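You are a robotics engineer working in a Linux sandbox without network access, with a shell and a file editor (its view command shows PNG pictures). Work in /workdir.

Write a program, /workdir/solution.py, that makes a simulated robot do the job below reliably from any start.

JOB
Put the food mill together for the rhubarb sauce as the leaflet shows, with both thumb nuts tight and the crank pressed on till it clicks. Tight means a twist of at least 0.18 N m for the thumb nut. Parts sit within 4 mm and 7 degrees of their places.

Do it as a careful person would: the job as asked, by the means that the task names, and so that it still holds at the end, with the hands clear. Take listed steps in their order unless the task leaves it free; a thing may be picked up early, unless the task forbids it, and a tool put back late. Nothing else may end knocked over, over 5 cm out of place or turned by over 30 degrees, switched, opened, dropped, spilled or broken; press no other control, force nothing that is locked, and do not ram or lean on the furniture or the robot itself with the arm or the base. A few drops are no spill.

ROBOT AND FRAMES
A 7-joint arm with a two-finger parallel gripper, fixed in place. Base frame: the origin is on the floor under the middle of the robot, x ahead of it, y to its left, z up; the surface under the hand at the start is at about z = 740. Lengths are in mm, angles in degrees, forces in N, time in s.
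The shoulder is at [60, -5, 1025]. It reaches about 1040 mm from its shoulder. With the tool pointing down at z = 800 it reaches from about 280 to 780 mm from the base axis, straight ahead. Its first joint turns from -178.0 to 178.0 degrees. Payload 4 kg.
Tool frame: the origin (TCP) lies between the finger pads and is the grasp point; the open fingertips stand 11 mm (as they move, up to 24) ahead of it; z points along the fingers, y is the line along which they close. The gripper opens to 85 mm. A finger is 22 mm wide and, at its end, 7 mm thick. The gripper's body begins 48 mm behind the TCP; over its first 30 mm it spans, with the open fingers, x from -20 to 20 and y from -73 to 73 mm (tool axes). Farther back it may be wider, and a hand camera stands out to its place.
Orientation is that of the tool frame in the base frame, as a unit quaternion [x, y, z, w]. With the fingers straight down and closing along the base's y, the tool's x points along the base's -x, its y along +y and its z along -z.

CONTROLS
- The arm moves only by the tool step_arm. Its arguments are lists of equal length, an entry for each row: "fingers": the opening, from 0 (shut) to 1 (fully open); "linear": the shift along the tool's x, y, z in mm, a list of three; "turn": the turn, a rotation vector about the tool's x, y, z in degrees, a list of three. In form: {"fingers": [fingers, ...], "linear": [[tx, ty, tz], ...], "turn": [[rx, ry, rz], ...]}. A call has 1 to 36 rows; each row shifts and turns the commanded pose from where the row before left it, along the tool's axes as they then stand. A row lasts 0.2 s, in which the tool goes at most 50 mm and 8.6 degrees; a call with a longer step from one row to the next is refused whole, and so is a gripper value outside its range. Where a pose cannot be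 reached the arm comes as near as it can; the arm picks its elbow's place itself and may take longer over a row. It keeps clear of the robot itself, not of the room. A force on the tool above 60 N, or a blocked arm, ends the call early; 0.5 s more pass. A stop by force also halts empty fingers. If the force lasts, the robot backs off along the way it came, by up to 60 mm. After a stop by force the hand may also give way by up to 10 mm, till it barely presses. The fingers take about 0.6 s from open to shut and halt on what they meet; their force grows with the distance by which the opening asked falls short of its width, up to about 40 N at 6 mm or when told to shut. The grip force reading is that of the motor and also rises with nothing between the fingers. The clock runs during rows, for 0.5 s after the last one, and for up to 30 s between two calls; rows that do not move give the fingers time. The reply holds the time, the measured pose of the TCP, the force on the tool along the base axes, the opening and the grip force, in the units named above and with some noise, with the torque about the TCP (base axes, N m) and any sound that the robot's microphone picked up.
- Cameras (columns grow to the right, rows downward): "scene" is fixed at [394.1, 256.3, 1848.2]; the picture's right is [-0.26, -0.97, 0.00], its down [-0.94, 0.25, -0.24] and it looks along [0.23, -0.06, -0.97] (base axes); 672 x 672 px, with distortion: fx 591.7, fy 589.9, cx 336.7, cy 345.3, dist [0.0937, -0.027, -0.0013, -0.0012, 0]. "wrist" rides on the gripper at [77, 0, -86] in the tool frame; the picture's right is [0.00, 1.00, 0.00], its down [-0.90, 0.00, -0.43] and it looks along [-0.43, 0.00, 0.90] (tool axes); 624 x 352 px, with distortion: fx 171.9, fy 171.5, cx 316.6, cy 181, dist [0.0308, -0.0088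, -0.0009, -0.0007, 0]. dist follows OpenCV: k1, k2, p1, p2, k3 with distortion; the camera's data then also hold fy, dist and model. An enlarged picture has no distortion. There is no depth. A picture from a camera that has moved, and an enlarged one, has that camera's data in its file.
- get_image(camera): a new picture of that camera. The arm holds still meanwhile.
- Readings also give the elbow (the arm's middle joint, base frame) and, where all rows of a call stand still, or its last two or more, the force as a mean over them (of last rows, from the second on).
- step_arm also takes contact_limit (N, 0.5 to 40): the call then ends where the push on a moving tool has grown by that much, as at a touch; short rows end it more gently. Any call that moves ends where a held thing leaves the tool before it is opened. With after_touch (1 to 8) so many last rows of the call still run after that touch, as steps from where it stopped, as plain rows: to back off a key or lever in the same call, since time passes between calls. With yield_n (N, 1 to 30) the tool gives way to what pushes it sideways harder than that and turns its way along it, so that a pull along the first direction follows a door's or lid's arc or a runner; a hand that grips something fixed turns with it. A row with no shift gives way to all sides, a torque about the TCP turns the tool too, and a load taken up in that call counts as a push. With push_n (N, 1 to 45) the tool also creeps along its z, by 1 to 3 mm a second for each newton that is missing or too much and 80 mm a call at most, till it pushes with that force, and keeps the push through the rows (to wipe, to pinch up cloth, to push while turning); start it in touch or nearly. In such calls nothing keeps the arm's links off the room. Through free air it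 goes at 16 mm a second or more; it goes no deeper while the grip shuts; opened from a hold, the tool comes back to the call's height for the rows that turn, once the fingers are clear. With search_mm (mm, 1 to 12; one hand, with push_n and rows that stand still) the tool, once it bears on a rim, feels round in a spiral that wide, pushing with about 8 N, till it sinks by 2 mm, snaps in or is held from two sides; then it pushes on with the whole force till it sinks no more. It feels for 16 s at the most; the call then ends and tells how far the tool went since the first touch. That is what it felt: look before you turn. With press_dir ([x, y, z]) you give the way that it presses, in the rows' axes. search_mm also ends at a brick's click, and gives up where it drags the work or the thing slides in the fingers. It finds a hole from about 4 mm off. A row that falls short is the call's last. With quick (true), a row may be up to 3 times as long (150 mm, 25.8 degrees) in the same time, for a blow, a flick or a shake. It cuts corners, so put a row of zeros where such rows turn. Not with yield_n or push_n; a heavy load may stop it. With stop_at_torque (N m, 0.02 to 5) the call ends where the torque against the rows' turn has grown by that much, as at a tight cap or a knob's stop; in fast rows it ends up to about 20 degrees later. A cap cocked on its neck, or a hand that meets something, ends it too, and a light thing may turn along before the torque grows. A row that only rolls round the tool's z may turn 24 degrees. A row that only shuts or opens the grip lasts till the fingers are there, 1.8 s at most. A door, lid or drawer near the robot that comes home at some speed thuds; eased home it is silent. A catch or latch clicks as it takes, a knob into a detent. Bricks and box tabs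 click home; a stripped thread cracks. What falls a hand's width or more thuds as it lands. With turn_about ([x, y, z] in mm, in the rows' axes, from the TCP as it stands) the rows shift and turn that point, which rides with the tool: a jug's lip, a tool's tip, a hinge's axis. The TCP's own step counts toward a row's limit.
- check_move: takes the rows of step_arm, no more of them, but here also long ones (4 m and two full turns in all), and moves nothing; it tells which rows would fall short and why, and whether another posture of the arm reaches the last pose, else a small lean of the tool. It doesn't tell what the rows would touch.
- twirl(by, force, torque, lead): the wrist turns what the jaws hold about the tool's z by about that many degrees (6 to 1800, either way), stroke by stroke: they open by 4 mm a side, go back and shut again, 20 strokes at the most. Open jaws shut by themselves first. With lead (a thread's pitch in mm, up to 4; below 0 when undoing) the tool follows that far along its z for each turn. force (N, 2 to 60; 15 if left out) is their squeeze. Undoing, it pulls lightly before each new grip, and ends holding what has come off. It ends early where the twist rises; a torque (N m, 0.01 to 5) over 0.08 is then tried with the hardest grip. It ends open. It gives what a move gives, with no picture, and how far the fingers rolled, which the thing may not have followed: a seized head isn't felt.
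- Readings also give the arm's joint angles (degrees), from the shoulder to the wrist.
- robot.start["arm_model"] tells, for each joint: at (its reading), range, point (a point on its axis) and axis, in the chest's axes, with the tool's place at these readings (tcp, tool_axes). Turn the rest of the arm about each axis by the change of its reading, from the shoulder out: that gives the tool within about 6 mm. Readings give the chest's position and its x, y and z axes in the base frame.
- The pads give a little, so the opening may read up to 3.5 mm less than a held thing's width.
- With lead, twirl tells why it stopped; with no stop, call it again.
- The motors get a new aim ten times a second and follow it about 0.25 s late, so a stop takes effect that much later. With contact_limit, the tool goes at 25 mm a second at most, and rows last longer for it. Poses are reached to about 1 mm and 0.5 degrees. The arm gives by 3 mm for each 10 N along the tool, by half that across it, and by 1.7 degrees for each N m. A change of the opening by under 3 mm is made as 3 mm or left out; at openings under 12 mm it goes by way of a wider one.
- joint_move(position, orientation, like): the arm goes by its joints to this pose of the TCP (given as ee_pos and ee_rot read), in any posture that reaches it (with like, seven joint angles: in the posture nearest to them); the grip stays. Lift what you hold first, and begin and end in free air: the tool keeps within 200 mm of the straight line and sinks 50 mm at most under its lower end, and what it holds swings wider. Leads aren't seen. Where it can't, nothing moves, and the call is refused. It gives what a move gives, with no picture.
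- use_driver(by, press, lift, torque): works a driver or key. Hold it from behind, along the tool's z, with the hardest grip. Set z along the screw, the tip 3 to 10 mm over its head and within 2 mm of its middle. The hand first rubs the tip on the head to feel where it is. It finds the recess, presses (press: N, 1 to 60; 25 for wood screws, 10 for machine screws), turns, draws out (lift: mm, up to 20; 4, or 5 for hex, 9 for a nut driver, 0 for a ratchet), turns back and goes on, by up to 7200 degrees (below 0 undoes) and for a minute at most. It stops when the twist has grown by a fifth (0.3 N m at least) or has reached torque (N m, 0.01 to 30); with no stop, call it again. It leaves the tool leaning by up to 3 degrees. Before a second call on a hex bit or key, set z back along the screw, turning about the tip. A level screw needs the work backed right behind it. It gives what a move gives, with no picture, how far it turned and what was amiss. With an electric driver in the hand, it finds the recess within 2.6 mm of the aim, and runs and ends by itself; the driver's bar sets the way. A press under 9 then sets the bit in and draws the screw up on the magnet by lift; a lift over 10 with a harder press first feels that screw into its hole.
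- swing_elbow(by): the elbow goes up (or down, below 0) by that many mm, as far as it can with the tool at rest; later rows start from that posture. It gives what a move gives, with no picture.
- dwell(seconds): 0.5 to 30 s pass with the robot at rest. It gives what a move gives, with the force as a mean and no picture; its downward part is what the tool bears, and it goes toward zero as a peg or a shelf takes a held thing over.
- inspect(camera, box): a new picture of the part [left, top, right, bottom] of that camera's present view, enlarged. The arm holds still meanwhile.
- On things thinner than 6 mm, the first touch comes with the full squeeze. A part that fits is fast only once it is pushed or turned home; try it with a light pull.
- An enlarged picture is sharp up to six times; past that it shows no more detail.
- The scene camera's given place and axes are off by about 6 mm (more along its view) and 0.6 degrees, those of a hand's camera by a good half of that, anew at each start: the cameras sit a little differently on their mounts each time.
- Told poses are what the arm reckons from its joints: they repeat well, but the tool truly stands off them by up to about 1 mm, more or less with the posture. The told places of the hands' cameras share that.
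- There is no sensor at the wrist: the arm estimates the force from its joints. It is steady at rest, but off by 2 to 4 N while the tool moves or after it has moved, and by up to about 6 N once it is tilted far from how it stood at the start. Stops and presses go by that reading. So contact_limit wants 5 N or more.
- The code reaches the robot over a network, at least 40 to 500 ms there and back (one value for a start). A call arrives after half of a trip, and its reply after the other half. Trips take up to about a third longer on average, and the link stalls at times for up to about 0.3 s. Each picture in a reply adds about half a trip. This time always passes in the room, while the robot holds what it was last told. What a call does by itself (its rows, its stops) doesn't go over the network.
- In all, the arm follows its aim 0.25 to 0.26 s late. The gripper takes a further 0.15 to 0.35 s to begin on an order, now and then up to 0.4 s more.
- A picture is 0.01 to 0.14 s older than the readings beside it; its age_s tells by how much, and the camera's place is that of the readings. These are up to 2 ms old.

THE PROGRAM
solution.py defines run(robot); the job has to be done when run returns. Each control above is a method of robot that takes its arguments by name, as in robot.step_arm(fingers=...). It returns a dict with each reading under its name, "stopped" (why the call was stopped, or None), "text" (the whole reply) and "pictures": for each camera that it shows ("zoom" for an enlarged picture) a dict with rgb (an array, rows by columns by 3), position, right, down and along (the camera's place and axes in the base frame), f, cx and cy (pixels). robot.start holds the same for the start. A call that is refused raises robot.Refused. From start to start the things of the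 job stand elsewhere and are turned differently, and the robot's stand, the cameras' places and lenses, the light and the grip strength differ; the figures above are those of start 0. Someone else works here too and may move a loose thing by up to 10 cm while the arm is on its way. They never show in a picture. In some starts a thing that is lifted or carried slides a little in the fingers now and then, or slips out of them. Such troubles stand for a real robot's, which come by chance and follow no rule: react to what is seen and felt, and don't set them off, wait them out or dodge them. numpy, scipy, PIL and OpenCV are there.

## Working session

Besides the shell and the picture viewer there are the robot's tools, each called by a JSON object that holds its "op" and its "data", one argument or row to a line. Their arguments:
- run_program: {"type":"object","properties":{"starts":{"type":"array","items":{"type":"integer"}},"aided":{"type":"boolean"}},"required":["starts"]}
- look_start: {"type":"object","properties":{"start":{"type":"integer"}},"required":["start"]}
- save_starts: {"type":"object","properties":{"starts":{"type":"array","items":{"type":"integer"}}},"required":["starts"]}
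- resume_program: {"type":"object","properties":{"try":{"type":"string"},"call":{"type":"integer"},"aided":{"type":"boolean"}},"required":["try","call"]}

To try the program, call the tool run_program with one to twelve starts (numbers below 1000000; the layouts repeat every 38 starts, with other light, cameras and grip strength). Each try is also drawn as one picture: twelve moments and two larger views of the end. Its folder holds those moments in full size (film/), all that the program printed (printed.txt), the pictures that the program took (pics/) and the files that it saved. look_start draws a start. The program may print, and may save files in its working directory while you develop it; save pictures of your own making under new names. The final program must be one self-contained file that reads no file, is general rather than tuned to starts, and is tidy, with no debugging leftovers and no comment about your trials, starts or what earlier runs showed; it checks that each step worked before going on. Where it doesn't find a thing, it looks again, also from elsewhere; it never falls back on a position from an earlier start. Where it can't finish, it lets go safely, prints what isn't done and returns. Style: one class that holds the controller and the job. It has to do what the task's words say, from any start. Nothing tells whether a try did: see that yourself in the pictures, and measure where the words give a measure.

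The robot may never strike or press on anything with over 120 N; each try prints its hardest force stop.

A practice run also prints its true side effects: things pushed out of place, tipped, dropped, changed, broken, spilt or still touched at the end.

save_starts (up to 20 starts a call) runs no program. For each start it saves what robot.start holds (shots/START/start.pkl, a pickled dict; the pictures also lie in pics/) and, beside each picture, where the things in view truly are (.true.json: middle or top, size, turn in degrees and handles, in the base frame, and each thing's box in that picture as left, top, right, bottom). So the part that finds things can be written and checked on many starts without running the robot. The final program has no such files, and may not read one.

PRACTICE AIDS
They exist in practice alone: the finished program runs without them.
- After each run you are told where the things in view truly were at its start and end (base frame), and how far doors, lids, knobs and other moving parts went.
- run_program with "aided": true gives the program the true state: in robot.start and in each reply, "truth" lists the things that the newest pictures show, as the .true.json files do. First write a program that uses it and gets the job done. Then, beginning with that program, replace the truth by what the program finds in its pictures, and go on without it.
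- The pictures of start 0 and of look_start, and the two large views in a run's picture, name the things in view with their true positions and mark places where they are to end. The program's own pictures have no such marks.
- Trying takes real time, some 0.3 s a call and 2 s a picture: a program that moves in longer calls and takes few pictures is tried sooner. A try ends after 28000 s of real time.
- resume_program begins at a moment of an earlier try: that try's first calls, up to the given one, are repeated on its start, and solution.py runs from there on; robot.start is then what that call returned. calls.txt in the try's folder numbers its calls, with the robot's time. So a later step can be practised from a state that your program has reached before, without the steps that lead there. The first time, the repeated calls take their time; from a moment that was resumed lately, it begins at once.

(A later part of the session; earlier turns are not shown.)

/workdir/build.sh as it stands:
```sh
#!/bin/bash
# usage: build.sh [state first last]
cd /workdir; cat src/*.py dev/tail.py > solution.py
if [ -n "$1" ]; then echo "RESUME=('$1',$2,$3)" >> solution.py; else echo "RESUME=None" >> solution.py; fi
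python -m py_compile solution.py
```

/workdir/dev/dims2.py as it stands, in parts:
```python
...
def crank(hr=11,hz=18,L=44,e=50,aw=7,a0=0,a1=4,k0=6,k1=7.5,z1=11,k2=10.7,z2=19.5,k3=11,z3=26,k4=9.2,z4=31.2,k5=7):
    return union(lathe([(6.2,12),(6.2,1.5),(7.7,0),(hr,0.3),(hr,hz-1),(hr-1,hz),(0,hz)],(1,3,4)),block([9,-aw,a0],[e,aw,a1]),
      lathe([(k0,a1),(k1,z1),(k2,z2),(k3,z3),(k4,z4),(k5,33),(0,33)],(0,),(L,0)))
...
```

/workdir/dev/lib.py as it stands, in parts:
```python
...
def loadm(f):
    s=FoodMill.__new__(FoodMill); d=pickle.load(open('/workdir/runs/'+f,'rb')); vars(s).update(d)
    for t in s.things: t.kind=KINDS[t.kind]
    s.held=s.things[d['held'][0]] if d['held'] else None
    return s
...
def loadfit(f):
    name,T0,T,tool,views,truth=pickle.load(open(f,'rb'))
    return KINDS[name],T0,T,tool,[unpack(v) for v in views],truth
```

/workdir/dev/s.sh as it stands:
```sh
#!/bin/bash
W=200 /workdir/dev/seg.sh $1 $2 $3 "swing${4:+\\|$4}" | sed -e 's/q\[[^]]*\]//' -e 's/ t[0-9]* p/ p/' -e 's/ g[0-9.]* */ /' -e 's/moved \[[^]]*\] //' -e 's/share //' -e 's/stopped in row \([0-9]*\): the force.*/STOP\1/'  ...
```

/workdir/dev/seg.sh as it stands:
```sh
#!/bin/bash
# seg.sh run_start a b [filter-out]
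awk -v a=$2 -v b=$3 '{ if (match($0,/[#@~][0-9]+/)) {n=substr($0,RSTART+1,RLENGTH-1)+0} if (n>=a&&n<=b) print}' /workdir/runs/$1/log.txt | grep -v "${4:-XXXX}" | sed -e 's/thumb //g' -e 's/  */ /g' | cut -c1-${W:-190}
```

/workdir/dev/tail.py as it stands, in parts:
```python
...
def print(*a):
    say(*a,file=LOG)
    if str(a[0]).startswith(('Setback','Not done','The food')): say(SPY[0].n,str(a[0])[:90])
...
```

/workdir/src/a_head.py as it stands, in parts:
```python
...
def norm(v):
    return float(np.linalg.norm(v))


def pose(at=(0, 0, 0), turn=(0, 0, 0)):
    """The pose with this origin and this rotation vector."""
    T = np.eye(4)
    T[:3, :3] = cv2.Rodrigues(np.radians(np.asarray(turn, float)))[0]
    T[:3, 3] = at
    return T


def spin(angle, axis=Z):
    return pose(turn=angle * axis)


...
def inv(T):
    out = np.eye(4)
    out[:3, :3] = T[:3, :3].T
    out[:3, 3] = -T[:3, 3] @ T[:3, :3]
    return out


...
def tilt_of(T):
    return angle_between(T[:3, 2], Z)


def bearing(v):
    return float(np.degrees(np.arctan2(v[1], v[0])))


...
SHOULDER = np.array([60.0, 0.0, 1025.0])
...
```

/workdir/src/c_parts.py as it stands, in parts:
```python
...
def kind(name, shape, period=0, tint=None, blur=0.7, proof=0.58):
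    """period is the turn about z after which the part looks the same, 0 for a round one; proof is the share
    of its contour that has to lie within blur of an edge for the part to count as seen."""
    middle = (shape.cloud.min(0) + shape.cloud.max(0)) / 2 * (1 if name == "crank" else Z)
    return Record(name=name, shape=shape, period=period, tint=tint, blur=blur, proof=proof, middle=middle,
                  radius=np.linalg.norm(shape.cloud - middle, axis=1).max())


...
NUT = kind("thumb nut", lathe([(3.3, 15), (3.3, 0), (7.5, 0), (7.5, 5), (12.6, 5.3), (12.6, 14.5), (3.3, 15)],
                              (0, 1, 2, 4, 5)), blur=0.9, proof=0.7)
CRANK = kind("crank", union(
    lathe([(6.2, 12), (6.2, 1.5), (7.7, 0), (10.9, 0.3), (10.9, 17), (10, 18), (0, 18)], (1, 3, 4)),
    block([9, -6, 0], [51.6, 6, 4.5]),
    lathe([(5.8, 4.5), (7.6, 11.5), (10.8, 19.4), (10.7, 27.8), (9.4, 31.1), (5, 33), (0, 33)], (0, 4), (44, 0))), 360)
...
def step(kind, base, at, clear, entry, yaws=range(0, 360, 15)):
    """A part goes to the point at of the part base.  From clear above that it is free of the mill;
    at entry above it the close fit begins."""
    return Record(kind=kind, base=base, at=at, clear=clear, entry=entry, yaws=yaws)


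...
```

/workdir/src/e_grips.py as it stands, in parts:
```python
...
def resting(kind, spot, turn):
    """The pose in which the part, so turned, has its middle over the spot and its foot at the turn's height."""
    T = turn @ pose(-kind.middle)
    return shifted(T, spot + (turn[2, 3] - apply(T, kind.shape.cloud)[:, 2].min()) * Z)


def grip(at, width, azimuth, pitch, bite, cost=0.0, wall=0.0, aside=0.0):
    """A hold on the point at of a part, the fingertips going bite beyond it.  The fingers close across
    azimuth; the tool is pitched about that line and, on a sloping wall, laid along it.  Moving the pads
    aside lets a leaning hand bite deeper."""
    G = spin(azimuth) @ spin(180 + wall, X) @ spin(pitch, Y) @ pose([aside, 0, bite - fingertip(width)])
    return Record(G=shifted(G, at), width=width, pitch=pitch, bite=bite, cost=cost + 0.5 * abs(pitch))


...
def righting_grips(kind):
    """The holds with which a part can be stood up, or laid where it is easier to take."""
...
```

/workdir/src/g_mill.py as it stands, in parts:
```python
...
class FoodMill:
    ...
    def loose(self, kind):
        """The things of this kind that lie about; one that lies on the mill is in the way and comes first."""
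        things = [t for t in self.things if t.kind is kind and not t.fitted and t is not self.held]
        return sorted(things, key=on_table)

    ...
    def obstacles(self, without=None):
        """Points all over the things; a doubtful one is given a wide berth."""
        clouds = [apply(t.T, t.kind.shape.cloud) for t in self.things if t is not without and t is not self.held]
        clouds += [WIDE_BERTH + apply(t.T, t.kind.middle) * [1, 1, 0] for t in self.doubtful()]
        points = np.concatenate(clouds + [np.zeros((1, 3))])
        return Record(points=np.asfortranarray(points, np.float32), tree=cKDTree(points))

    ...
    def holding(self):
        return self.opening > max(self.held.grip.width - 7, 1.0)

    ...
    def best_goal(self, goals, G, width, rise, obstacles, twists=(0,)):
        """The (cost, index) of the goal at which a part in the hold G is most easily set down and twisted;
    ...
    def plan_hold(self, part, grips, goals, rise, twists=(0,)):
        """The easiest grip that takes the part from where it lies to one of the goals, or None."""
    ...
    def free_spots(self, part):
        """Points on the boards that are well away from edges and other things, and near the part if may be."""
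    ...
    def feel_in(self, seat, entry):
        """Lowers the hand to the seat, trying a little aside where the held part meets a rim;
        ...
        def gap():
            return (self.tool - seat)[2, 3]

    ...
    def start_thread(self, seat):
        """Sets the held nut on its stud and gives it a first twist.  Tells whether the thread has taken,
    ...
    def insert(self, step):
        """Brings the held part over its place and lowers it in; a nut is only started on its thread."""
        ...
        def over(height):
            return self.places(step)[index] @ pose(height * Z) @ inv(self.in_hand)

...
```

```bash
cd /workdir; mkdir -p bak && cat src/*.py > bak/v047.py; grep " tug " runs/047_start*/log.txt | sed -e 's/runs.047_start//' -e 's/.log.txt//' -e 's/\.0//g' | awk '{print $1,$3,$NF,$(NF-1)}' | tr '\n' ';'; echo; grep -v "^  #" runs/047_start153/log.txt | awk '/begin 2 leg/{p=1} /begin 4/{p=0} p' | grep -v "in hand\|measure stand\|mill stand" | sed -e 's/moved \[[^]]*\] //' -e 's/survey.*paddle[^;]*;/survey/' -e 's/crank.*//' | cut -c1-150 | head -80
```

```text
141:@566 0.80 2)] 908],;141:@883 0.90 2)] 907],;152:@498 0.95 1)] 908],;152:@719 0.90 2)] 907],;153:@1177 10 2)] 908],;153:@1328 0.75 1)] 907],;154:@589 0.90 1)] 906],;154:@796 0.90 2)] 908],;155:@535 0.65 2)] 907],;155:@689 0.85 2)] 908],;156:@469 0.65 2)] 908],;156:@664 0.95 2)] 907],;157:@543 0.60 2)] 907],;157:@699 0.85 2)] 908],;158:@489 00 1)] 911],;158:@549 0.95 1)] 907],;158:@703 10 2)] 908],;159:@488 0.95 1)] 907],;159:@637 0.85 1)] 907],;160:@487 10 1)] 907],;160:@636 0.60 2)] 907],;161:@539 10 2)] 907],;161:@700 0.60 2)] 907],;162:@489 10 1)] 910],;162:@652 0.35 2)] 907],;162:@709 00 1)] 910],;162:@762 0.85 2)] 908],;
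== begin 2 leg call 155 rt 434 cpu 53
@167 measure leg share 0.92 at [542.9 388.6 791.1] tilt 0.7 yaw 1.7  err [-1.1 -0.4  1.1] ttilt 0 tyaw 95
@173 pre leg share 0.89 at [543.8 388.3 791.1] tilt 0.0 yaw -88.3  err [-0.2 -0.7  1.1] ttilt 0 tyaw 95
@175 hold leg share 0.85 at [543.7 388.3 822.8] tilt 0.2 yaw -88.3  err [-0.3 -0.7 -0.2] ttilt 1 tyaw 95
@183 hold leg share 0.87 at [664.4 157.7 829.5] tilt 0.3 yaw 170.5  err [-0.6  0.7 -0.5] ttilt 0 tyaw -6
  ~191 truth new mill leg [665.0, 158.0, 794.0] -6.0 0
@194 measure leg share 0.93 at [663.8 157.6 794.9] tilt 0.4 yaw 168.0  err [-1.2 -0.4  0.9] ttilt 0 tyaw -6
== begin 3 leg call 194 rt 493 cpu 55
@206 measure leg share 0.83 at [643.1 398.1 790.9] tilt 0.2 yaw 3.5  err [-0.9  0.1  0.9] ttilt 0 tyaw 95
@212 pre leg share 0.84 at [643.5 397.6 790.9] tilt 0.0 yaw -6.5  err [-0.5 -0.4  0.9] ttilt 0 tyaw 95
@214 hold leg share 0.93 at [643.3 397.9 822.9] tilt 0.2 yaw -6.4  err [-0.7 -0.1  0.9] ttilt 0 tyaw 95
Setback: stopped in row 5: the held thing left the tool; the commanded pose is now the measured one
  ~222 truth new mill leg [640.0, 340.0, 752.0] -23.0 97
@236 survey leg 0.80 [637 340] t88; 
== begin 3 leg call 236 rt 567 cpu 75
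@249 measure leg share 0.88 at [639.4 340.3 752.1] tilt 83.3 yaw 16.0  err [-0.6  0.3  0.1] ttilt 97 tyaw -23
@255 pre leg share 0.78 at [639.6 340.5 752.1] tilt 96.7 yaw -24.3  err [-0.4  0.5  0.1] ttilt 97 tyaw -23
@257 hold leg share 0.69 at [639.6 340.5 783.7] tilt 96.1 yaw -24.3  err [-0.4  0.5 -0.3] ttilt 97 tyaw -24
@267 hold leg share 0.85 at [538.6 509.  858.3] tilt 0.6 yaw 59.8  err [-0.4 -0.   0.3] ttilt 1 tyaw 49
  ~276 truth new mill leg [539.0, 509.0, 790.0] 49.0 0
@279 measure leg share 0.89 at [538.2 508.6 791. ] tilt 0.2 yaw 61.0  err [-0.8 -0.4  1. ] ttilt 0 tyaw 49
@285 pre leg share 0.87 at [538.6 509.  791. ] tilt 0.0 yaw 71.0  err [-0.4 -0.   1. ] ttilt 0 tyaw 49
@287 hold leg share 0.45 at [549.7 505.  814.3] tilt 23.6 yaw 70.4  err [10.7 -5.  12.3] ttilt 1 tyaw 59
@299 hold leg share 0.72 at [653.6 270.5 828.7] tilt 10.9 yaw -174.8  err [-0.4  1.5  7.7] ttilt 15 tyaw 174
Setback: the leg did not go in
  ~327 truth new mill leg [654.0, 279.0, 794.0] 175.0 0
@341 survey leg 0.64 [630 401] t0; 
== begin 3 leg call 341 rt 773 cpu 96
@354 measure leg share 0.39 at [639.7 395.6 786. ] tilt 163.4 yaw -39.5  err [-14.3 116.6  -8. ] ttilt 0 tyaw 175
@374 survey leg 0.60 [537 391] t0; 
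@381 measure leg share 0.57 at [540.1 377.4 796.7] tilt 156.8 yaw -63.9  err [-113.9   98.4    2.7] ttilt 0 tyaw 175
@401 survey leg 0.54 [583 396] t0; 
@408 measure leg share 0.53 at [588.6 382.3 797.2] tilt 156.6 yaw -39.9  err [-65.4 103.3   3.2] ttilt 0 tyaw 175
@423 survey 
@440 survey 
@458 survey 
@467 measure leg share 0.31 at [434.9  71.6 752.8] tilt 101.1 yaw -2.2  err [-119.1 -136.4  -41.2] ttilt 0 tyaw 7
@480 survey 
Setback: the leg is nowhere to be seen
== begin 3 leg call 481 rt 1026 cpu 151
@507 survey leg 0.62 [629 400] t0; 
@514 measure leg share 0.39 at [633.8 387.5 795.3] tilt 88.4 yaw -44.8  err [-20.2 108.5   1.3] ttilt 0 tyaw 175
@534 survey leg 0.62 [537 391] t0; 
@541 measure leg share 0.60 at [539.4 402.2 811.7] tilt 11.7 yaw 3.4  err [-114.6  123.2   17.7] ttilt 0 tyaw 175
@546 take leg share 0.07 at [538.3 402.2 811.7] tilt 11.7 yaw -86.7  err [-115.7  123.2   17.7] ttilt 0 tyaw 175
Setback: the leg is no longer where it was
== begin 3 leg call 547 rt 1175 cpu 194
@559 measure leg share 0.52 at [541.4 384.8 816.6] tilt 17.8 yaw 0.5  err [-112.6  105.8   22.6] ttilt 0 tyaw 175
@579 survey leg 0.64 [537 391] t0; 
@586 measure leg share 0.58 at [539.6 377.4 803.1] tilt 26.1 yaw -0.9  err [-114.4   98.4    9.1] ttilt 0 tyaw 175
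@590 take leg share 0.22 at [539.9 375.7 803.1] tilt 26.1 yaw -9.9  err [-114.1   96.7    9.1] ttilt 0 tyaw 175
Setback: the leg is no longer where it was
== begin 3 leg call 591 rt 1256 cpu 219
@603 measure leg share 0.46 at [545.5 388.6 798.6] tilt 3.2 yaw 5.1  err [-108.5  109.6    4.6] ttilt 0 tyaw 175
@623 survey leg 0.61 [537 391] t0; 
@630 measure leg share 0.39 at [546.4 381.2 786.9] tilt 8.5 yaw -0.2  err [-107.6  102.2   -7.1] ttilt 0 tyaw 175
@650 survey leg 0.53 [583 396] t0; 
@657 measure leg share 0.45 at [594.7 387.4 799.4] tilt 165.1 yaw 52.4  err [-59.3 108.4   5.4] ttilt 0 tyaw 175
@672 survey 
@678 measure leg share 0.35 at [548.1 -92.7 791.5] tilt 14.6 yaw 0.7  err [-116.9 -250.7   -2.5] ttilt 0 tyaw -6
@695 survey 
@713 survey 
@721 measure leg share 0.33 at [449.4 355.5 747.1] tilt 95.2 yaw 1.6  err [-104.6  147.5  -46.9] ttilt 0 tyaw 7
@733 survey 
Setback: the leg is nowhere to be seen
== begin 3 leg call 734 rt 1465 cpu 274
@760 survey leg 0.61 [537 391] t0; 
@767 measure leg share 0.51 at [540.  377.6 796.2] tilt 156.9 yaw -28.0  err [-114.    98.6    2.2] ttilt 0 tyaw 175
@787 survey leg 0.64 [629 401] t0; 
@794 measure leg share 0.38 at [631.9 387.  794.3] tilt 90.1 yaw -88.4  err [-22.1 108.    0.3] ttilt 0 tyaw 175
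@809 survey 
@816 measure leg share 0.91 at [652.9 278.1 794.4] tilt 0.4 yaw 0.4  err [-1.1 -0.9  0.4] ttilt 0 tyaw 175
@822 pre leg share 0.98 at [653.2 278.3 794.4] tilt 0.0 yaw -89.6  err [-0.8 -0.7  0.4] ttilt 0 tyaw 175
@824 hold leg share 0.87 at [652.7 278.3 851.6] tilt 0.4 yaw -90.1  err [-0.3 -0.7  0.6] ttilt 0 tyaw 175
@829 hold leg share 0.85 at [653.5 278.4 829.1] tilt 0.6 yaw -144.7  err [-0.5  0.4 -0.9] ttilt 0 tyaw 120
@840 measure leg share 0.93 at [652.7 278.2 795. ] tilt 0.4 yaw -144.2  err [-0.3  0.2  1. ] ttilt 0 tyaw 121
```

```bash
cd /workdir && W=140 dev/s.sh 047_start162 480 500 | head -16; W=140 dev/s.sh 047_start162 700 710 | head -12;  W=140 dev/s.sh 047_start158 480 490 | head -12; cat > dev/holdshare.py <<'E'
import re,glob,collections,numpy as np
C=collections.defaultdict(list)
for f in glob.glob('runs/0[2-9]*_start*/log.txt'):
    if int(f[5:8])<25: continue
    for l in open(f):
        m=re.match(r'@(\d+) hold (.*) share (\S+) .* err \[(.*?)\]',l)
        if m: C[m[2]].append((float(m[3]),np.linalg.norm([float(x) for x in m[4].split()]),f[5:-8].replace('_start','/')+'@'+m[1]))
for k,v in C.items():
    v.sort(); print(k,len(v),' '.join(f'{a:.2f}({e:.0f})' for a,e,_ in v[:14]),'| bad',' '.join(f'{a:.2f}({e:.0f})' for a,e,n in v if e>4 and a>.45))
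E
python dev/holdshare.py
```

```text
@480 mill bridge 0.78 at [704.2 202.2 887.5] tilt 0.0 yaw -136.0 err [0.2 1.2 1.5] ttilt 0 tyaw 44
@481 hold nut 0.89 at [757.1 252.9 926.1] tilt 0.2 yaw -30.9 err [ 0.1 -0.1 0.1] ttilt 0 tyaw -53
 ih [-0.46 0.05 0.99 -0.19 -0.12 -0.21] pitch 20 bite 6 lean 20
 #482 insert p[754.1,248.4,939.5] F[-1.4,-0.2,0.6] w23.6 
 #483 insert p[754.8,248.2,928.6] F[-0.9,0.1,-0.3] w23.6 cont=8
 #484 start_thread p[754.6,249.0,923.5] F[-0.5,-1.3,-1.9] w23.6 
 #485 twist p[751.9,256.8,924.7] F[0.2,-1.1,-2.4] w23.6 
 #486 start_thread p[752.6,257.3,925.3] F[-0.2,-0.3,-4.5] w23.6 
 #488 start_thread p[751.1,258.0,929.5] F[-0.6,-0.8,-5.0] w23.6 
 ~489 truth new mill pan [697.0, 211.0, 866.0] 43.0 1
 ~489 truth new sieve disc [704.0, 204.0, 846.0] 84.0 1
 ~489 truth new mill paddle [704.0, 204.0, 883.0] -138.0 1
 ~489 truth new mill spring [704.0, 205.0, 876.0] 118.0 1
 ~489 truth new mill bridge [703.0, 205.0, 892.0] 43.0 1
@489 tug 1.00 [-1.2 1.1 3.3] [('idge', [703.0, 205.0, 892.0], 1), (' nut', [757.0, 255.0, 910.0], 1)]
 #490 start_thread p[752.4,256.7,925.1] F[-0.4,-0.3,-3.3] w23.6 
@700 mill bridge 0.86 at [702.3 200.4 886.6] tilt 0.0 yaw -136.0 err [0.3 0.4 0.6] ttilt 0 tyaw 44
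@701 hold nut 0.84 at [649.2 149. 926.1] tilt 0.1 yaw 29.2 err [0.2 0. 0.1] ttilt 0 tyaw 96
 ih [ 0.14 0.06 -0.26 -0.23 0.03 -0.1 ] pitch 0 bite 6 lean 0
 #702 insert p[649.3,148.8,939.2] F[-0.5,-0.3,0.5] w23.6 
 #703 insert p[648.6,148.8,928.5] F[-1.1,-0.1,-0.3] w23.6 cont=8
 #704 start_thread p[649.3,148.7,924.6] F[0.8,-0.9,1.1] w23.6 
 #705 twist p[648.8,148.5,924.8] F[0.7,-0.2,3.3] w23.6 
 #706 start_thread p[648.8,148.5,925.5] F[0.1,0.5,0.6] w23.6 
 #708 start_thread p[647.1,150.3,930.1] F[0.1,0.6,-0.1] w23.6 
@709 tug 0.00 [-1.7 1.1 4.9] [('idge', [702.0, 205.0, 887.0], 0), (' nut', [647.0, 150.0, 910.0], 1)]
 #710 twist p[647.2,147.5,930.5] F[-0.5,0.5,-0.2] w23.6 
Setback: the nut did not o in
@480 mill bridge 0.92 at [583.5 103.9 886.4] tilt 0.0 yaw 23.4 err [-0.5 -0.1 0.4] ttilt 0 tyaw -157
@481 hold nut 0.88 at [651.7 133.8 926.2] tilt 0.1 yaw 23.5 err [-0.3 -0.2 0.2] ttilt 0 tyaw 136
 ih [-0.4 -0.02 0.83 0.09 -0.04 0.04] pitch 0 bite 2 lean 0
 #482 insert p[651.2,133.9,945.1] F[1.6,0.9,0.8] w23.6 
 #483 insert p[651.4,133.9,934.4] F[0.1,1.1,0.6] w23.6 cont=8
 #484 start_thread p[651.6,133.8,930.8] F[1.0,-0.8,2.3] w23.6 
 #485 twist p[652.0,134.1,930.8] F[0.2,1.9,2.5] w23.6 
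 #486 start_thread p[651.6,133.1,930.2] F[-0.6,1.4,-3.1] w23.6 
 #488 start_thread p[650.7,135.5,937.0] F[-1.0,0.5,0.6] w23.6 
@489 tug 0.00 [-0.6 0.9 5.1] [('idge', [583.0, 105.0, 886.0], 0), (' nut', [650.0, 135.0, 911.0], 1)]
 #490 twist p[649.8,132.4,937.0] F[-1.2,2.6,-0.1] w23.6 
Setback: the nut did not o in
bowl 204 0.78(1) 0.78(5) 0.79(1) 0.79(1) 0.79(1) 0.80(0) 0.80(2) 0.80(2) 0.81(1) 0.81(1) 0.81(1) 0.82(1) 0.82(1) 0.82(1) | bad 0.78(5)
leg 630 0.44(34) 0.45(17) 0.62(1) 0.64(2) 0.69(1) 0.70(0) 0.70(1) 0.72(8) 0.73(0) 0.73(1) 0.73(1) 0.74(0) 0.74(1) 0.75(0) | bad 0.72(8)
pan 226 0.24(13) 0.31(11) 0.34(10) 0.50(1) 0.51(2) 0.53(2) 0.53(2) 0.53(2) 0.54(1) 0.56(1) 0.56(1) 0.56(2) 0.56(3) 0.57(2) | bad 
sieve disc 203 0.66(0) 0.67(2) 0.73(2) 0.74(1) 0.75(1) 0.75(1) 0.76(1) 0.77(1) 0.78(1) 0.79(0) 0.79(0) 0.79(1) 0.80(1) 0.80(1) | bad 
paddle 201 0.71(1) 0.73(1) 0.74(1) 0.77(0) 0.77(1) 0.77(1) 0.79(1) 0.79(1) 0.79(1) 0.80(0) 0.80(0) 0.80(1) 0.80(1) 0.80(1) | bad 
spring 238 0.43(2) 0.44(4) 0.44(5) 0.46(2) 0.46(2) 0.46(4) 0.49(1) 0.49(5) 0.50(0) 0.50(1) 0.50(1) 0.51(1) 0.51(2) 0.51(2) | bad 0.49(5) 0.58(5)
bridge 202 0.62(1) 0.64(2) 0.65(0) 0.68(0) 0.70(3) 0.71(1) 0.71(2) 0.72(0) 0.72(2) 0.72(2) 0.74(0) 0.74(1) 0.74(1) 0.74(1) | bad 0.78(5) 0.81(5)
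thumb nut 760 0.33(5) 0.36(11) 0.37(5) 0.38(10) 0.39(12) 0.40(5) 0.42(5) 0.44(4) 0.47(5) 0.48(3) 0.55(3) 0.61(1) 0.61(2) 0.61(2) | bad 0.47(5) 0.63(5) 0.67(5) 0.68(6) 0.69(5) 0.72(7) 0.74(6) 0.80(4) 0.81(5) 0.82(5) 0.84(180) 0.86(4) 0.87(5) 0.87(49)
crank 368 0.22(46) 0.23(17) 0.31(22) 0.36(21) 0.45(18) 0.56(3) 0.63(2) 0.63(3) 0.64(2) 0.66(1) 0.67(3) 0.67(4) 0.68(1) 0.68(1) | bad 0.68(6) 0.72(6) 0.75(5)
```

```bash
cd /workdir && python - <<'E'
import sys,re
sys.path.insert(0,'/workdir/dev'); from ed import Ed
with Ed('src/g_mill.py') as e:
    e('(1.5 * Z, 5.5 * Z + 2 * across)','(1.5 * Z, 5 * Z + 2 * across)')
    e('np.arange(-4, 4.1, 0.5)])) < 0.5:','np.arange(-4, 4.1, 0.5)])) < 0.3:')
    e('''        part.sure = share > 0.45 and (kind is not NUT or abs((inv(self.tool) @ T @ part.grip.G)[2, 3]) < 2.5)
''','''        slid = abs((inv(self.tool) @ T @ part.grip.G)[2, 3])
        part.sure = share > min(kind.proof - 0.01, 0.48) and (kind is not NUT or slid < 2.5)
''')
    e('''        return gap() <= enough and self.holding()
''','''        return gap() <= enough
''')
    e('''        """Brings the held part over its place and lowers it in; a nut is only started on its thread."""''',
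      '''        """Brings the held part over its place and lowers it in; a nut is only started on its thread.
        A part that leaves the fingers right there is first looked for in its place."""''')
    e('''        if blocked or not (self.start_thread(over(0)) if kind is NUT else self.feel_in(over(0), step.entry)):
''','''        went_in = not blocked and (self.start_thread(over(0)) if kind is NUT else self.feel_in(over(0), step.entry))
        if self.holding() and not went_in:
''')
E
grep -v "^  #" runs/047_start141/log.txt | awk '/begin 11/{p=1} p' | grep -v "measure bridge\|measure paddle\|truth new" | sed -e 's/moved \[[^]]*\] //' -e 's/survey.*board[^;]*;/survey/' | cut -c1-150 | head -60
```

```text
== begin 11 crank call 993 rt 2330 cpu 130
@1007 measure crank share 0.79 at [690.9 -35.4 759.2] tilt 80.5 yaw -157.0  err [ 0.9 -1.4 -0.8] ttilt 81 tyaw -157
@1015 pre crank share 0.85 at [691.2 -34.7 759.2] tilt 80.5 yaw -157.0  err [ 1.2 -0.7 -0.8] ttilt 81 tyaw -157
@1017 hold crank share 0.87 at [690.9 -34.2 791.8] tilt 81.1 yaw -157.1  err [-0.1 -0.2 -0.2] ttilt 81 tyaw -157
   in hand vs plan [-0.21  0.01 -0.15 -0.07  1.29  0.26] pitch -30 bite 5 lean 51
Setback: the held thing left the tool; the commanded pose is now the measured one
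@1049 survey crank 1.09 [676 -24] t160;
@1056 measure pan share 0.76 at [725.1 243.2 859. ] tilt 1.0 yaw 3.2  err [ 1.6  0.2 -2. ] ttilt 0 tyaw 3
== begin 11 crank call 1056 rt 2426 cpu 148
@1070 measure crank share 0.86 at [674.3 -22.7 759.5] tilt 161.1 yaw 13.7  err [ 0.3 -0.7  0.5] ttilt 162 tyaw 14
@1076 pre crank share 0.78 at [674.9 -23.2 759.5] tilt 161.1 yaw 13.7  err [ 0.9 -1.2  0.5] ttilt 162 tyaw 14
@1078 hold crank share 0.84 at [676.  -23.3 792.7] tilt 161.3 yaw 13.9  err [ 2.  -1.3  0.7] ttilt 162 tyaw 14
   in hand vs plan [ 0.73 -0.03 -0.38  0.16 -0.28 -0.07] pitch 155 bite 5 lean 13
@1084 hold crank share 0.83 at [650.7  53.2 838.2] tilt 125.7 yaw -130.3  err [-1.3 -1.8  0.2] ttilt 124 tyaw -130
   in hand vs plan [ 0.73 -0.03 -0.3   0.17 -0.22  0.44] pitch 155 bite 5 lean 50
@1095 measure crank share 0.42 at [645.2  60.8 773.9] tilt 151.3 yaw -140.0  err [-0.8 -5.2 14.9] ttilt 162 tyaw -144
@1116 survey crank 1.05 [646  66] t156;
@1124 measure crank share 0.77 at [645.9  65.6 759.4] tilt 160.9 yaw -143.3  err [-0.1 -0.4  0.4] ttilt 162 tyaw -144
@1132 pre crank share 0.79 at [645.6  65.8 759.4] tilt 160.9 yaw -143.2  err [-0.4 -0.2  0.4] ttilt 162 tyaw -144
@1134 hold crank share 0.82 at [645.7  65.4 790.2] tilt 162.2 yaw -143.5  err [ 0.7 -0.6 -0.8] ttilt 161 tyaw -144
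   in hand vs plan [-0.11  0.03  1.39 -0.06  1.51  0.28] pitch -135 bite 5 lean 29
@1144 hold crank share 0.83 at [700.8  73.3 836.6] tilt 110.8 yaw -128.2  err [-0.2 -0.7 -0.4] ttilt 110 tyaw -128
   in hand vs plan [-0.13  0.04  0.33 -0.12  0.5   1.09] pitch -135 bite 5 lean 47
@1154 measure crank share 0.86 at [693.5  85.  758.3] tilt 163.1 yaw -138.7  err [ 0.5 -1.  -0.7] ttilt 162 tyaw -139
@1161 pre crank share 0.83 at [693.5  85.3 758.3] tilt 163.1 yaw -138.7  err [ 0.5 -0.7 -0.7] ttilt 162 tyaw -139
@1163 hold crank share 0.67 at [692.5  83.9 789.5] tilt 154.3 yaw -141.4  err [-2.5 -1.1 -2.5] ttilt 162 tyaw -142
   in hand vs plan [  0.19   0.07  -1.45  -0.18 -11.63   3.05] pitch -150 bite 3 lean 21
@1171 hold crank share 0.63 at [699.8  73.2 837.4] tilt 111.1 yaw -157.5  err [-3.2  1.2  0.4] ttilt 117 tyaw -165
   in hand vs plan [  0.23   0.07  -3.09  -0.21 -13.06   3.43] pitch -150 bite 3 lean 48
@1182 measure crank share 0.82 at [710.1  80.3 759.7] tilt 161.4 yaw 176.7  err [ 0.1 -0.7  0.7] ttilt 162 tyaw 177
@1188 pre crank share 0.74 at [710.2  80.8 759.7] tilt 161.4 yaw 176.7  err [ 0.2 -0.2  0.7] ttilt 162 tyaw 177
@1190 hold crank share 0.77 at [710.   80.6 793. ] tilt 160.6 yaw 176.5  err [-0.  -0.4  2. ] ttilt 162 tyaw 177
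   in hand vs plan [ 0.34  0.01 -0.97  0.03 -0.78  0.09] pitch -140 bite 7 lean 24
@1198 hold crank share 0.79 at [700.4  74.3 836.6] tilt 110.9 yaw -126.2  err [ 0.4 -0.7 -0.4] ttilt 113 tyaw -129
   in hand vs plan [ 0.37  0.01 -2.03  0.02 -2.96  0.42] pitch -140 bite 7 lean 54
@1209 measure crank share 0.84 at [695.8  89.1 758.8] tilt 161.9 yaw -148.4  err [ 0.8 -0.9 -0.2] ttilt 162 tyaw -149
@1216 pre crank share 0.82 at [696.   89.7 758.8] tilt 161.9 yaw -148.4  err [ 1.  -0.3 -0.2] ttilt 162 tyaw -149
@1218 hold crank share 0.71 at [697.8  87.9 787.9] tilt 163.7 yaw -148.9  err [ 0.8 -1.1 -3.1] ttilt 162 tyaw -148
   in hand vs plan [ 0.25 -0.03  4.27  0.14  2.42  0.68] pitch -145 bite 3 lean 27
@1228 hold crank share 0.73 at [701.   73.1 837.4] tilt 112.2 yaw -159.5  err [-0.   1.1 -2.6] ttilt 108 tyaw -155
   in hand vs plan [ 0.31 -0.02  3.52  0.15  3.24  1.58] pitch -145 bite 3 lean 50
Setback: no way to take hold of the crank
@1239 measure pan share 0.78 at [724.4 243.6 859.8] tilt 0.4 yaw 3.3  err [ 0.8  0.5 -1.3] ttilt 0 tyaw 3
== begin 11 crank call 1239 rt 3040 cpu 419
@1253 measure crank share 0.47 at [705.4  81.5 771.7] tilt 149.6 yaw 178.9  err [-0.6  1.5 12.7] ttilt 162 tyaw -178
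@1275 survey crank 1.15 [708  79] t162;
@1284 measure crank share 0.77 at [706.7  78.7 758. ] tilt 160.4 yaw -177.3  err [ 0.7 -1.3 -1. ] ttilt 162 tyaw -178
@1290 pre crank share 0.71 at [706.8  79.1 758. ] tilt 160.4 yaw -177.3  err [ 0.8 -0.9 -1. ] ttilt 162 tyaw -178
@1292 hold crank share 0.76 at [706.6  78.9 791.4] tilt 162.5 yaw -177.3  err [ 0.6 -1.1  0.4] ttilt 162 tyaw -177
   in hand vs plan [ 0.06 -0.01 -0.11  0.11  2.06  0.12] pitch -140 bite 5 lean 23
@1302 hold crank share 0.82 at [700.8  73.4 837.2] tilt 111.4 yaw -128.0  err [-0.2 -0.6 -0.8] ttilt 111 tyaw -128
   in hand vs plan [ 0.06 -0.01 -0.95  0.13  1.38  0.33] pitch -140 bite 5 lean 55
@1312 measure crank share 0.30 at [709.9  90.9 782.9] tilt 102.0 yaw 92.2  err [-22.1   0.9  17.9] ttilt 0 tyaw -1
@1335 survey crank 1.13 [734  89] t2;
@1343 measure crank share 0.77 at [732.   89.5 764.2] tilt 1.4 yaw -1.2  err [ 0.  -0.5 -0.8] ttilt 0 tyaw -1
@1349 pre crank share 0.64 at [732.1  89.3 764.2] tilt 0.0 yaw -1.2  err [ 0.1 -0.7 -0.8] ttilt 0 tyaw -1
@1351 hold crank share 0.77 at [733.2  89.4 797.6] tilt 2.0 yaw -0.0  err [ 1.2 -0.6  0.6] ttilt 0 tyaw 0
   in hand vs plan [ 0.74 -0.05 -0.57  0.14  1.86 -1.16] pitch 10 bite 7 lean 10
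@1358 mill bridge share 0.66 at [727.9 242.5 884.5] tilt 0.0 yaw 3.4  err [ 4.9 -0.5 -1.5] ttilt 0 tyaw -177
@1372 hold crank share 0.78 at [744.6 243.5 957.4] tilt 0.4 yaw 4.2  err [ 0.6 -0.5  1.4] ttilt 2 tyaw 4
```

```bash
cd /workdir && cat > dev/crankplan.py <<'E'
exec(open('/workdir/dev/lib.py').read())
from multiprocessing import Pool
def job(n):
    s=loadm('047_start141/state_1056.pkl'); part=s.loose(CRANK)[0]
    part.T=loadfit(f'runs/047_start141/v/{n}_measure.pkl')[2]; spots=s.free_spots(part); out=f'{n} {np.round(spots).astype(int)[:,:2].tolist()}'
    for room,roll in eval(sys.argv[1]):
        sides=[pose(room*Z,-90*k*Z)@spin(k*roll,X) for k in (1,-1)]
        goals=[resting(CRANK,spot,spin(bearing(spot-SHOULDER)+yaw)@side) for spot in spots for yaw in (-15,-45,15,-75) for side in sides]
        T0=part.T; t=time.time(); g=s.plan_hold(part,righting_grips(CRANK),goals,40)
        if g:
            i=s.best_goal(goals,g.G,g.width,40,s.obstacles(part))[1]; E=goals[i]@g.G
        out+=f'\n  {room},{roll}: {time.time()-t:.0f}s '+(f'pitch {g.pitch} bite {g.bite} az {bearing(g.G[:3,1]):.0f} lean {180-tilt_of(part.T@g.G):.0f} -> {180-tilt_of(E):.0f} yslope {np.degrees(np.arcsin(E[2,1])):.0f}' if g else '-')
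        part.T=T0
    return out
for o in Pool(2).imap(job,(1070,1124,1154,1182)): print(o)
E
timeout 570 python dev/crankplan.py "[(4,95),(13,80),(13,95),(13,112)]"
```

```text
1070 [[651, -27], [651, 73], [576, -87]]
  4,95: 16s -
  13,80: 14s -
  13,95: 14s pitch -130 bite 3 az -140 lean 37 -> 50 yslope 40
  13,112: 4s pitch 155 bite 5 az 110 lean 13 -> 62 yslope 61
1124 [[651, -7], [601, -87], [701, 74]]
  4,95: 18s -
  13,80: 2s pitch -120 bite 3 az -40 lean 46 -> 55 yslope -39
  13,95: 2s pitch -125 bite 5 az -40 lean 41 -> 48 yslope -40
  13,112: 2s pitch -135 bite 5 az -50 lean 29 -> 47 yslope -45
1154 [[651, -7], [601, -87], [701, 74]]
  4,95: 11s -
  13,80: 11s -
  13,95: 11s -
  13,112: 4s pitch -150 bite 3 az -50 lean 21 -> 52 yslope -45
1182 [[651, -7], [601, -87], [701, 74]]
  4,95: 17s -
  13,80: 6s pitch -105 bite 3 az -60 lean 58 -> 64 yslope -59
  13,95: 6s pitch 115 bite 3 az 120 lean 48 -> 61 yslope 60
  13,112: 3s pitch -140 bite 7 az -60 lean 24 -> 54 yslope -53
```

```bash
cd /workdir && cat > dev/crankhist.py <<'E'
import re,glob
for f in sorted(glob.glob('runs/0*_start*/log.txt')):
    L=[l for l in open(f) if re.match(r'@\d+ (hold|measure) crank|Setback|.*set_down',l)]
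    seq=[]
    for i,l in enumerate(L):
        m=re.match(r'@(\d+) (hold|measure) crank.*ttilt (\d+)',l)
        if m and m[2]=='measure': seq.append(m[3])
        if m and m[2]=='hold' and i+1<len(L) and 'set_down' in L[i+1]: seq.append(f'[{m[3]}]')
    if any(int(x.strip('[]'))>105 for x in seq): print(f[5:-8],*seq)
E
python dev/crankhist.py
```

```text
020_start56 81 81 162 162 162 162
026_start92 81 81 162 [112] 162 [107] 81 127 127
047_start141 81 162 [124] 162 162 [110] 162 [117] 162 [113] 162 [108] 162 162 [111] 0 0 0
```

```bash
cd /workdir && python - <<'E'
import sys,re
sys.path.insert(0,'/workdir/dev'); from ed import Ed
with Ed('src/e_grips.py') as e:
    e('((0, 80), (13, 112), (13, 126))','((0, 80), (13, 80), (13, 95), (13, 110), (13, 126))')
E
./build.sh 047_start141/state_1056.pkl 11 12
```

```text
(no output)
```

{"op": "resume_program", "data": {
  "try": "047_start141",
  "call": 1056,
  "aided": true
}}

```text
start 141: the program ran to its end; ended at 2039 s after 114 calls; force stops 0; side effects: none; picture: runs/048_start141/film.png
truly, at the start (base frame, mm): mill stand middle [724.0, 244.0, 755.0], turned 3.0 degrees; mill leg middle [520.0, 435.0, 790.0], turned 84.0 degrees; mill leg middle [570.0, 430.0, 790.0], turned 84.0 degrees; mill leg middle [619.0, 425.0, 790.0], turned 84.0 degrees; sauce bowl middle [539.0, 587.0, 771.0], turned 4.0 degrees; mill pan middle [743.0, 642.0, 784.0], turned 95.0 degrees; sieve disc middle [680.0, 65.0, 759.0], turned 90.0 degrees; mill paddle middle [490.0, 133.0, 792.0], turned -62.0 degrees; mill spring middle [813.0, -170.0, 751.0], turned 157.0 degrees; mill bridge middle [770.0, -5.0, 759.0], turned -90.0 degrees; thumb nut middle [547.0, -166.0, 748.0], turned -85.0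 degrees; thumb nut middle [488.0, -85.0, 751.0], turned 168.0 degrees; mill crank middle [690.0, -34.0, 760.0], turned -157.0 degrees; mill parts board middle [650.0, -5.0, 750.0], turned -90.0 degrees
truly, at the end (base frame, mm): mill stand middle [724.0, 244.0, 755.0], turned 3.0 degrees; mill leg middle [720.0, 314.0, 794.0], turned 47.0 degrees; mill leg middle [666.0, 205.0, 794.0], turned -177.0 degrees; sauce bowl middle [724.0, 243.0, 775.0], turned -101.0 degrees; mill pan middle [723.0, 252.0, 861.0], turned 3.0 degrees; sieve disc middle [722.0, 243.0, 840.0], turned 30.0 degrees; mill paddle middle [724.0, 243.0, 878.0], turned -175.0 degrees; mill spring middle [723.0, 243.0, 871.0], turned 155.0 degrees; mill bridge middle [723.0, 243.0, 886.0], turned -177.0 degrees; thumb nut middle [650.0, 239.0, 897.0], turned 129.0 degrees; thumb nut middle [797.0, 248.0, 897.0], turned -116.0 degrees; mill crank middle [747.0, 243.0, 927.0], turned 3.0 degrees; food mill leaflet middle [950.0, 176.0, 873.0], turned -92.0 degrees; mill parts board middle [650.0, -5.0, 750.0], turned -90.0 degrees; mill pan board middle [639.0, 523.0, 751.0], turned -96.0 degrees
```

```bash
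cd /workdir && python dev/crankhist.py | tail -1
```

```text
048_start141 162 [92] 81 [2] 0 0
```

```bash
cd /workdir && ./build.sh && awk 'length>120{print FILENAME": "FNR}' src/*.py
```

```text
(no output)
```

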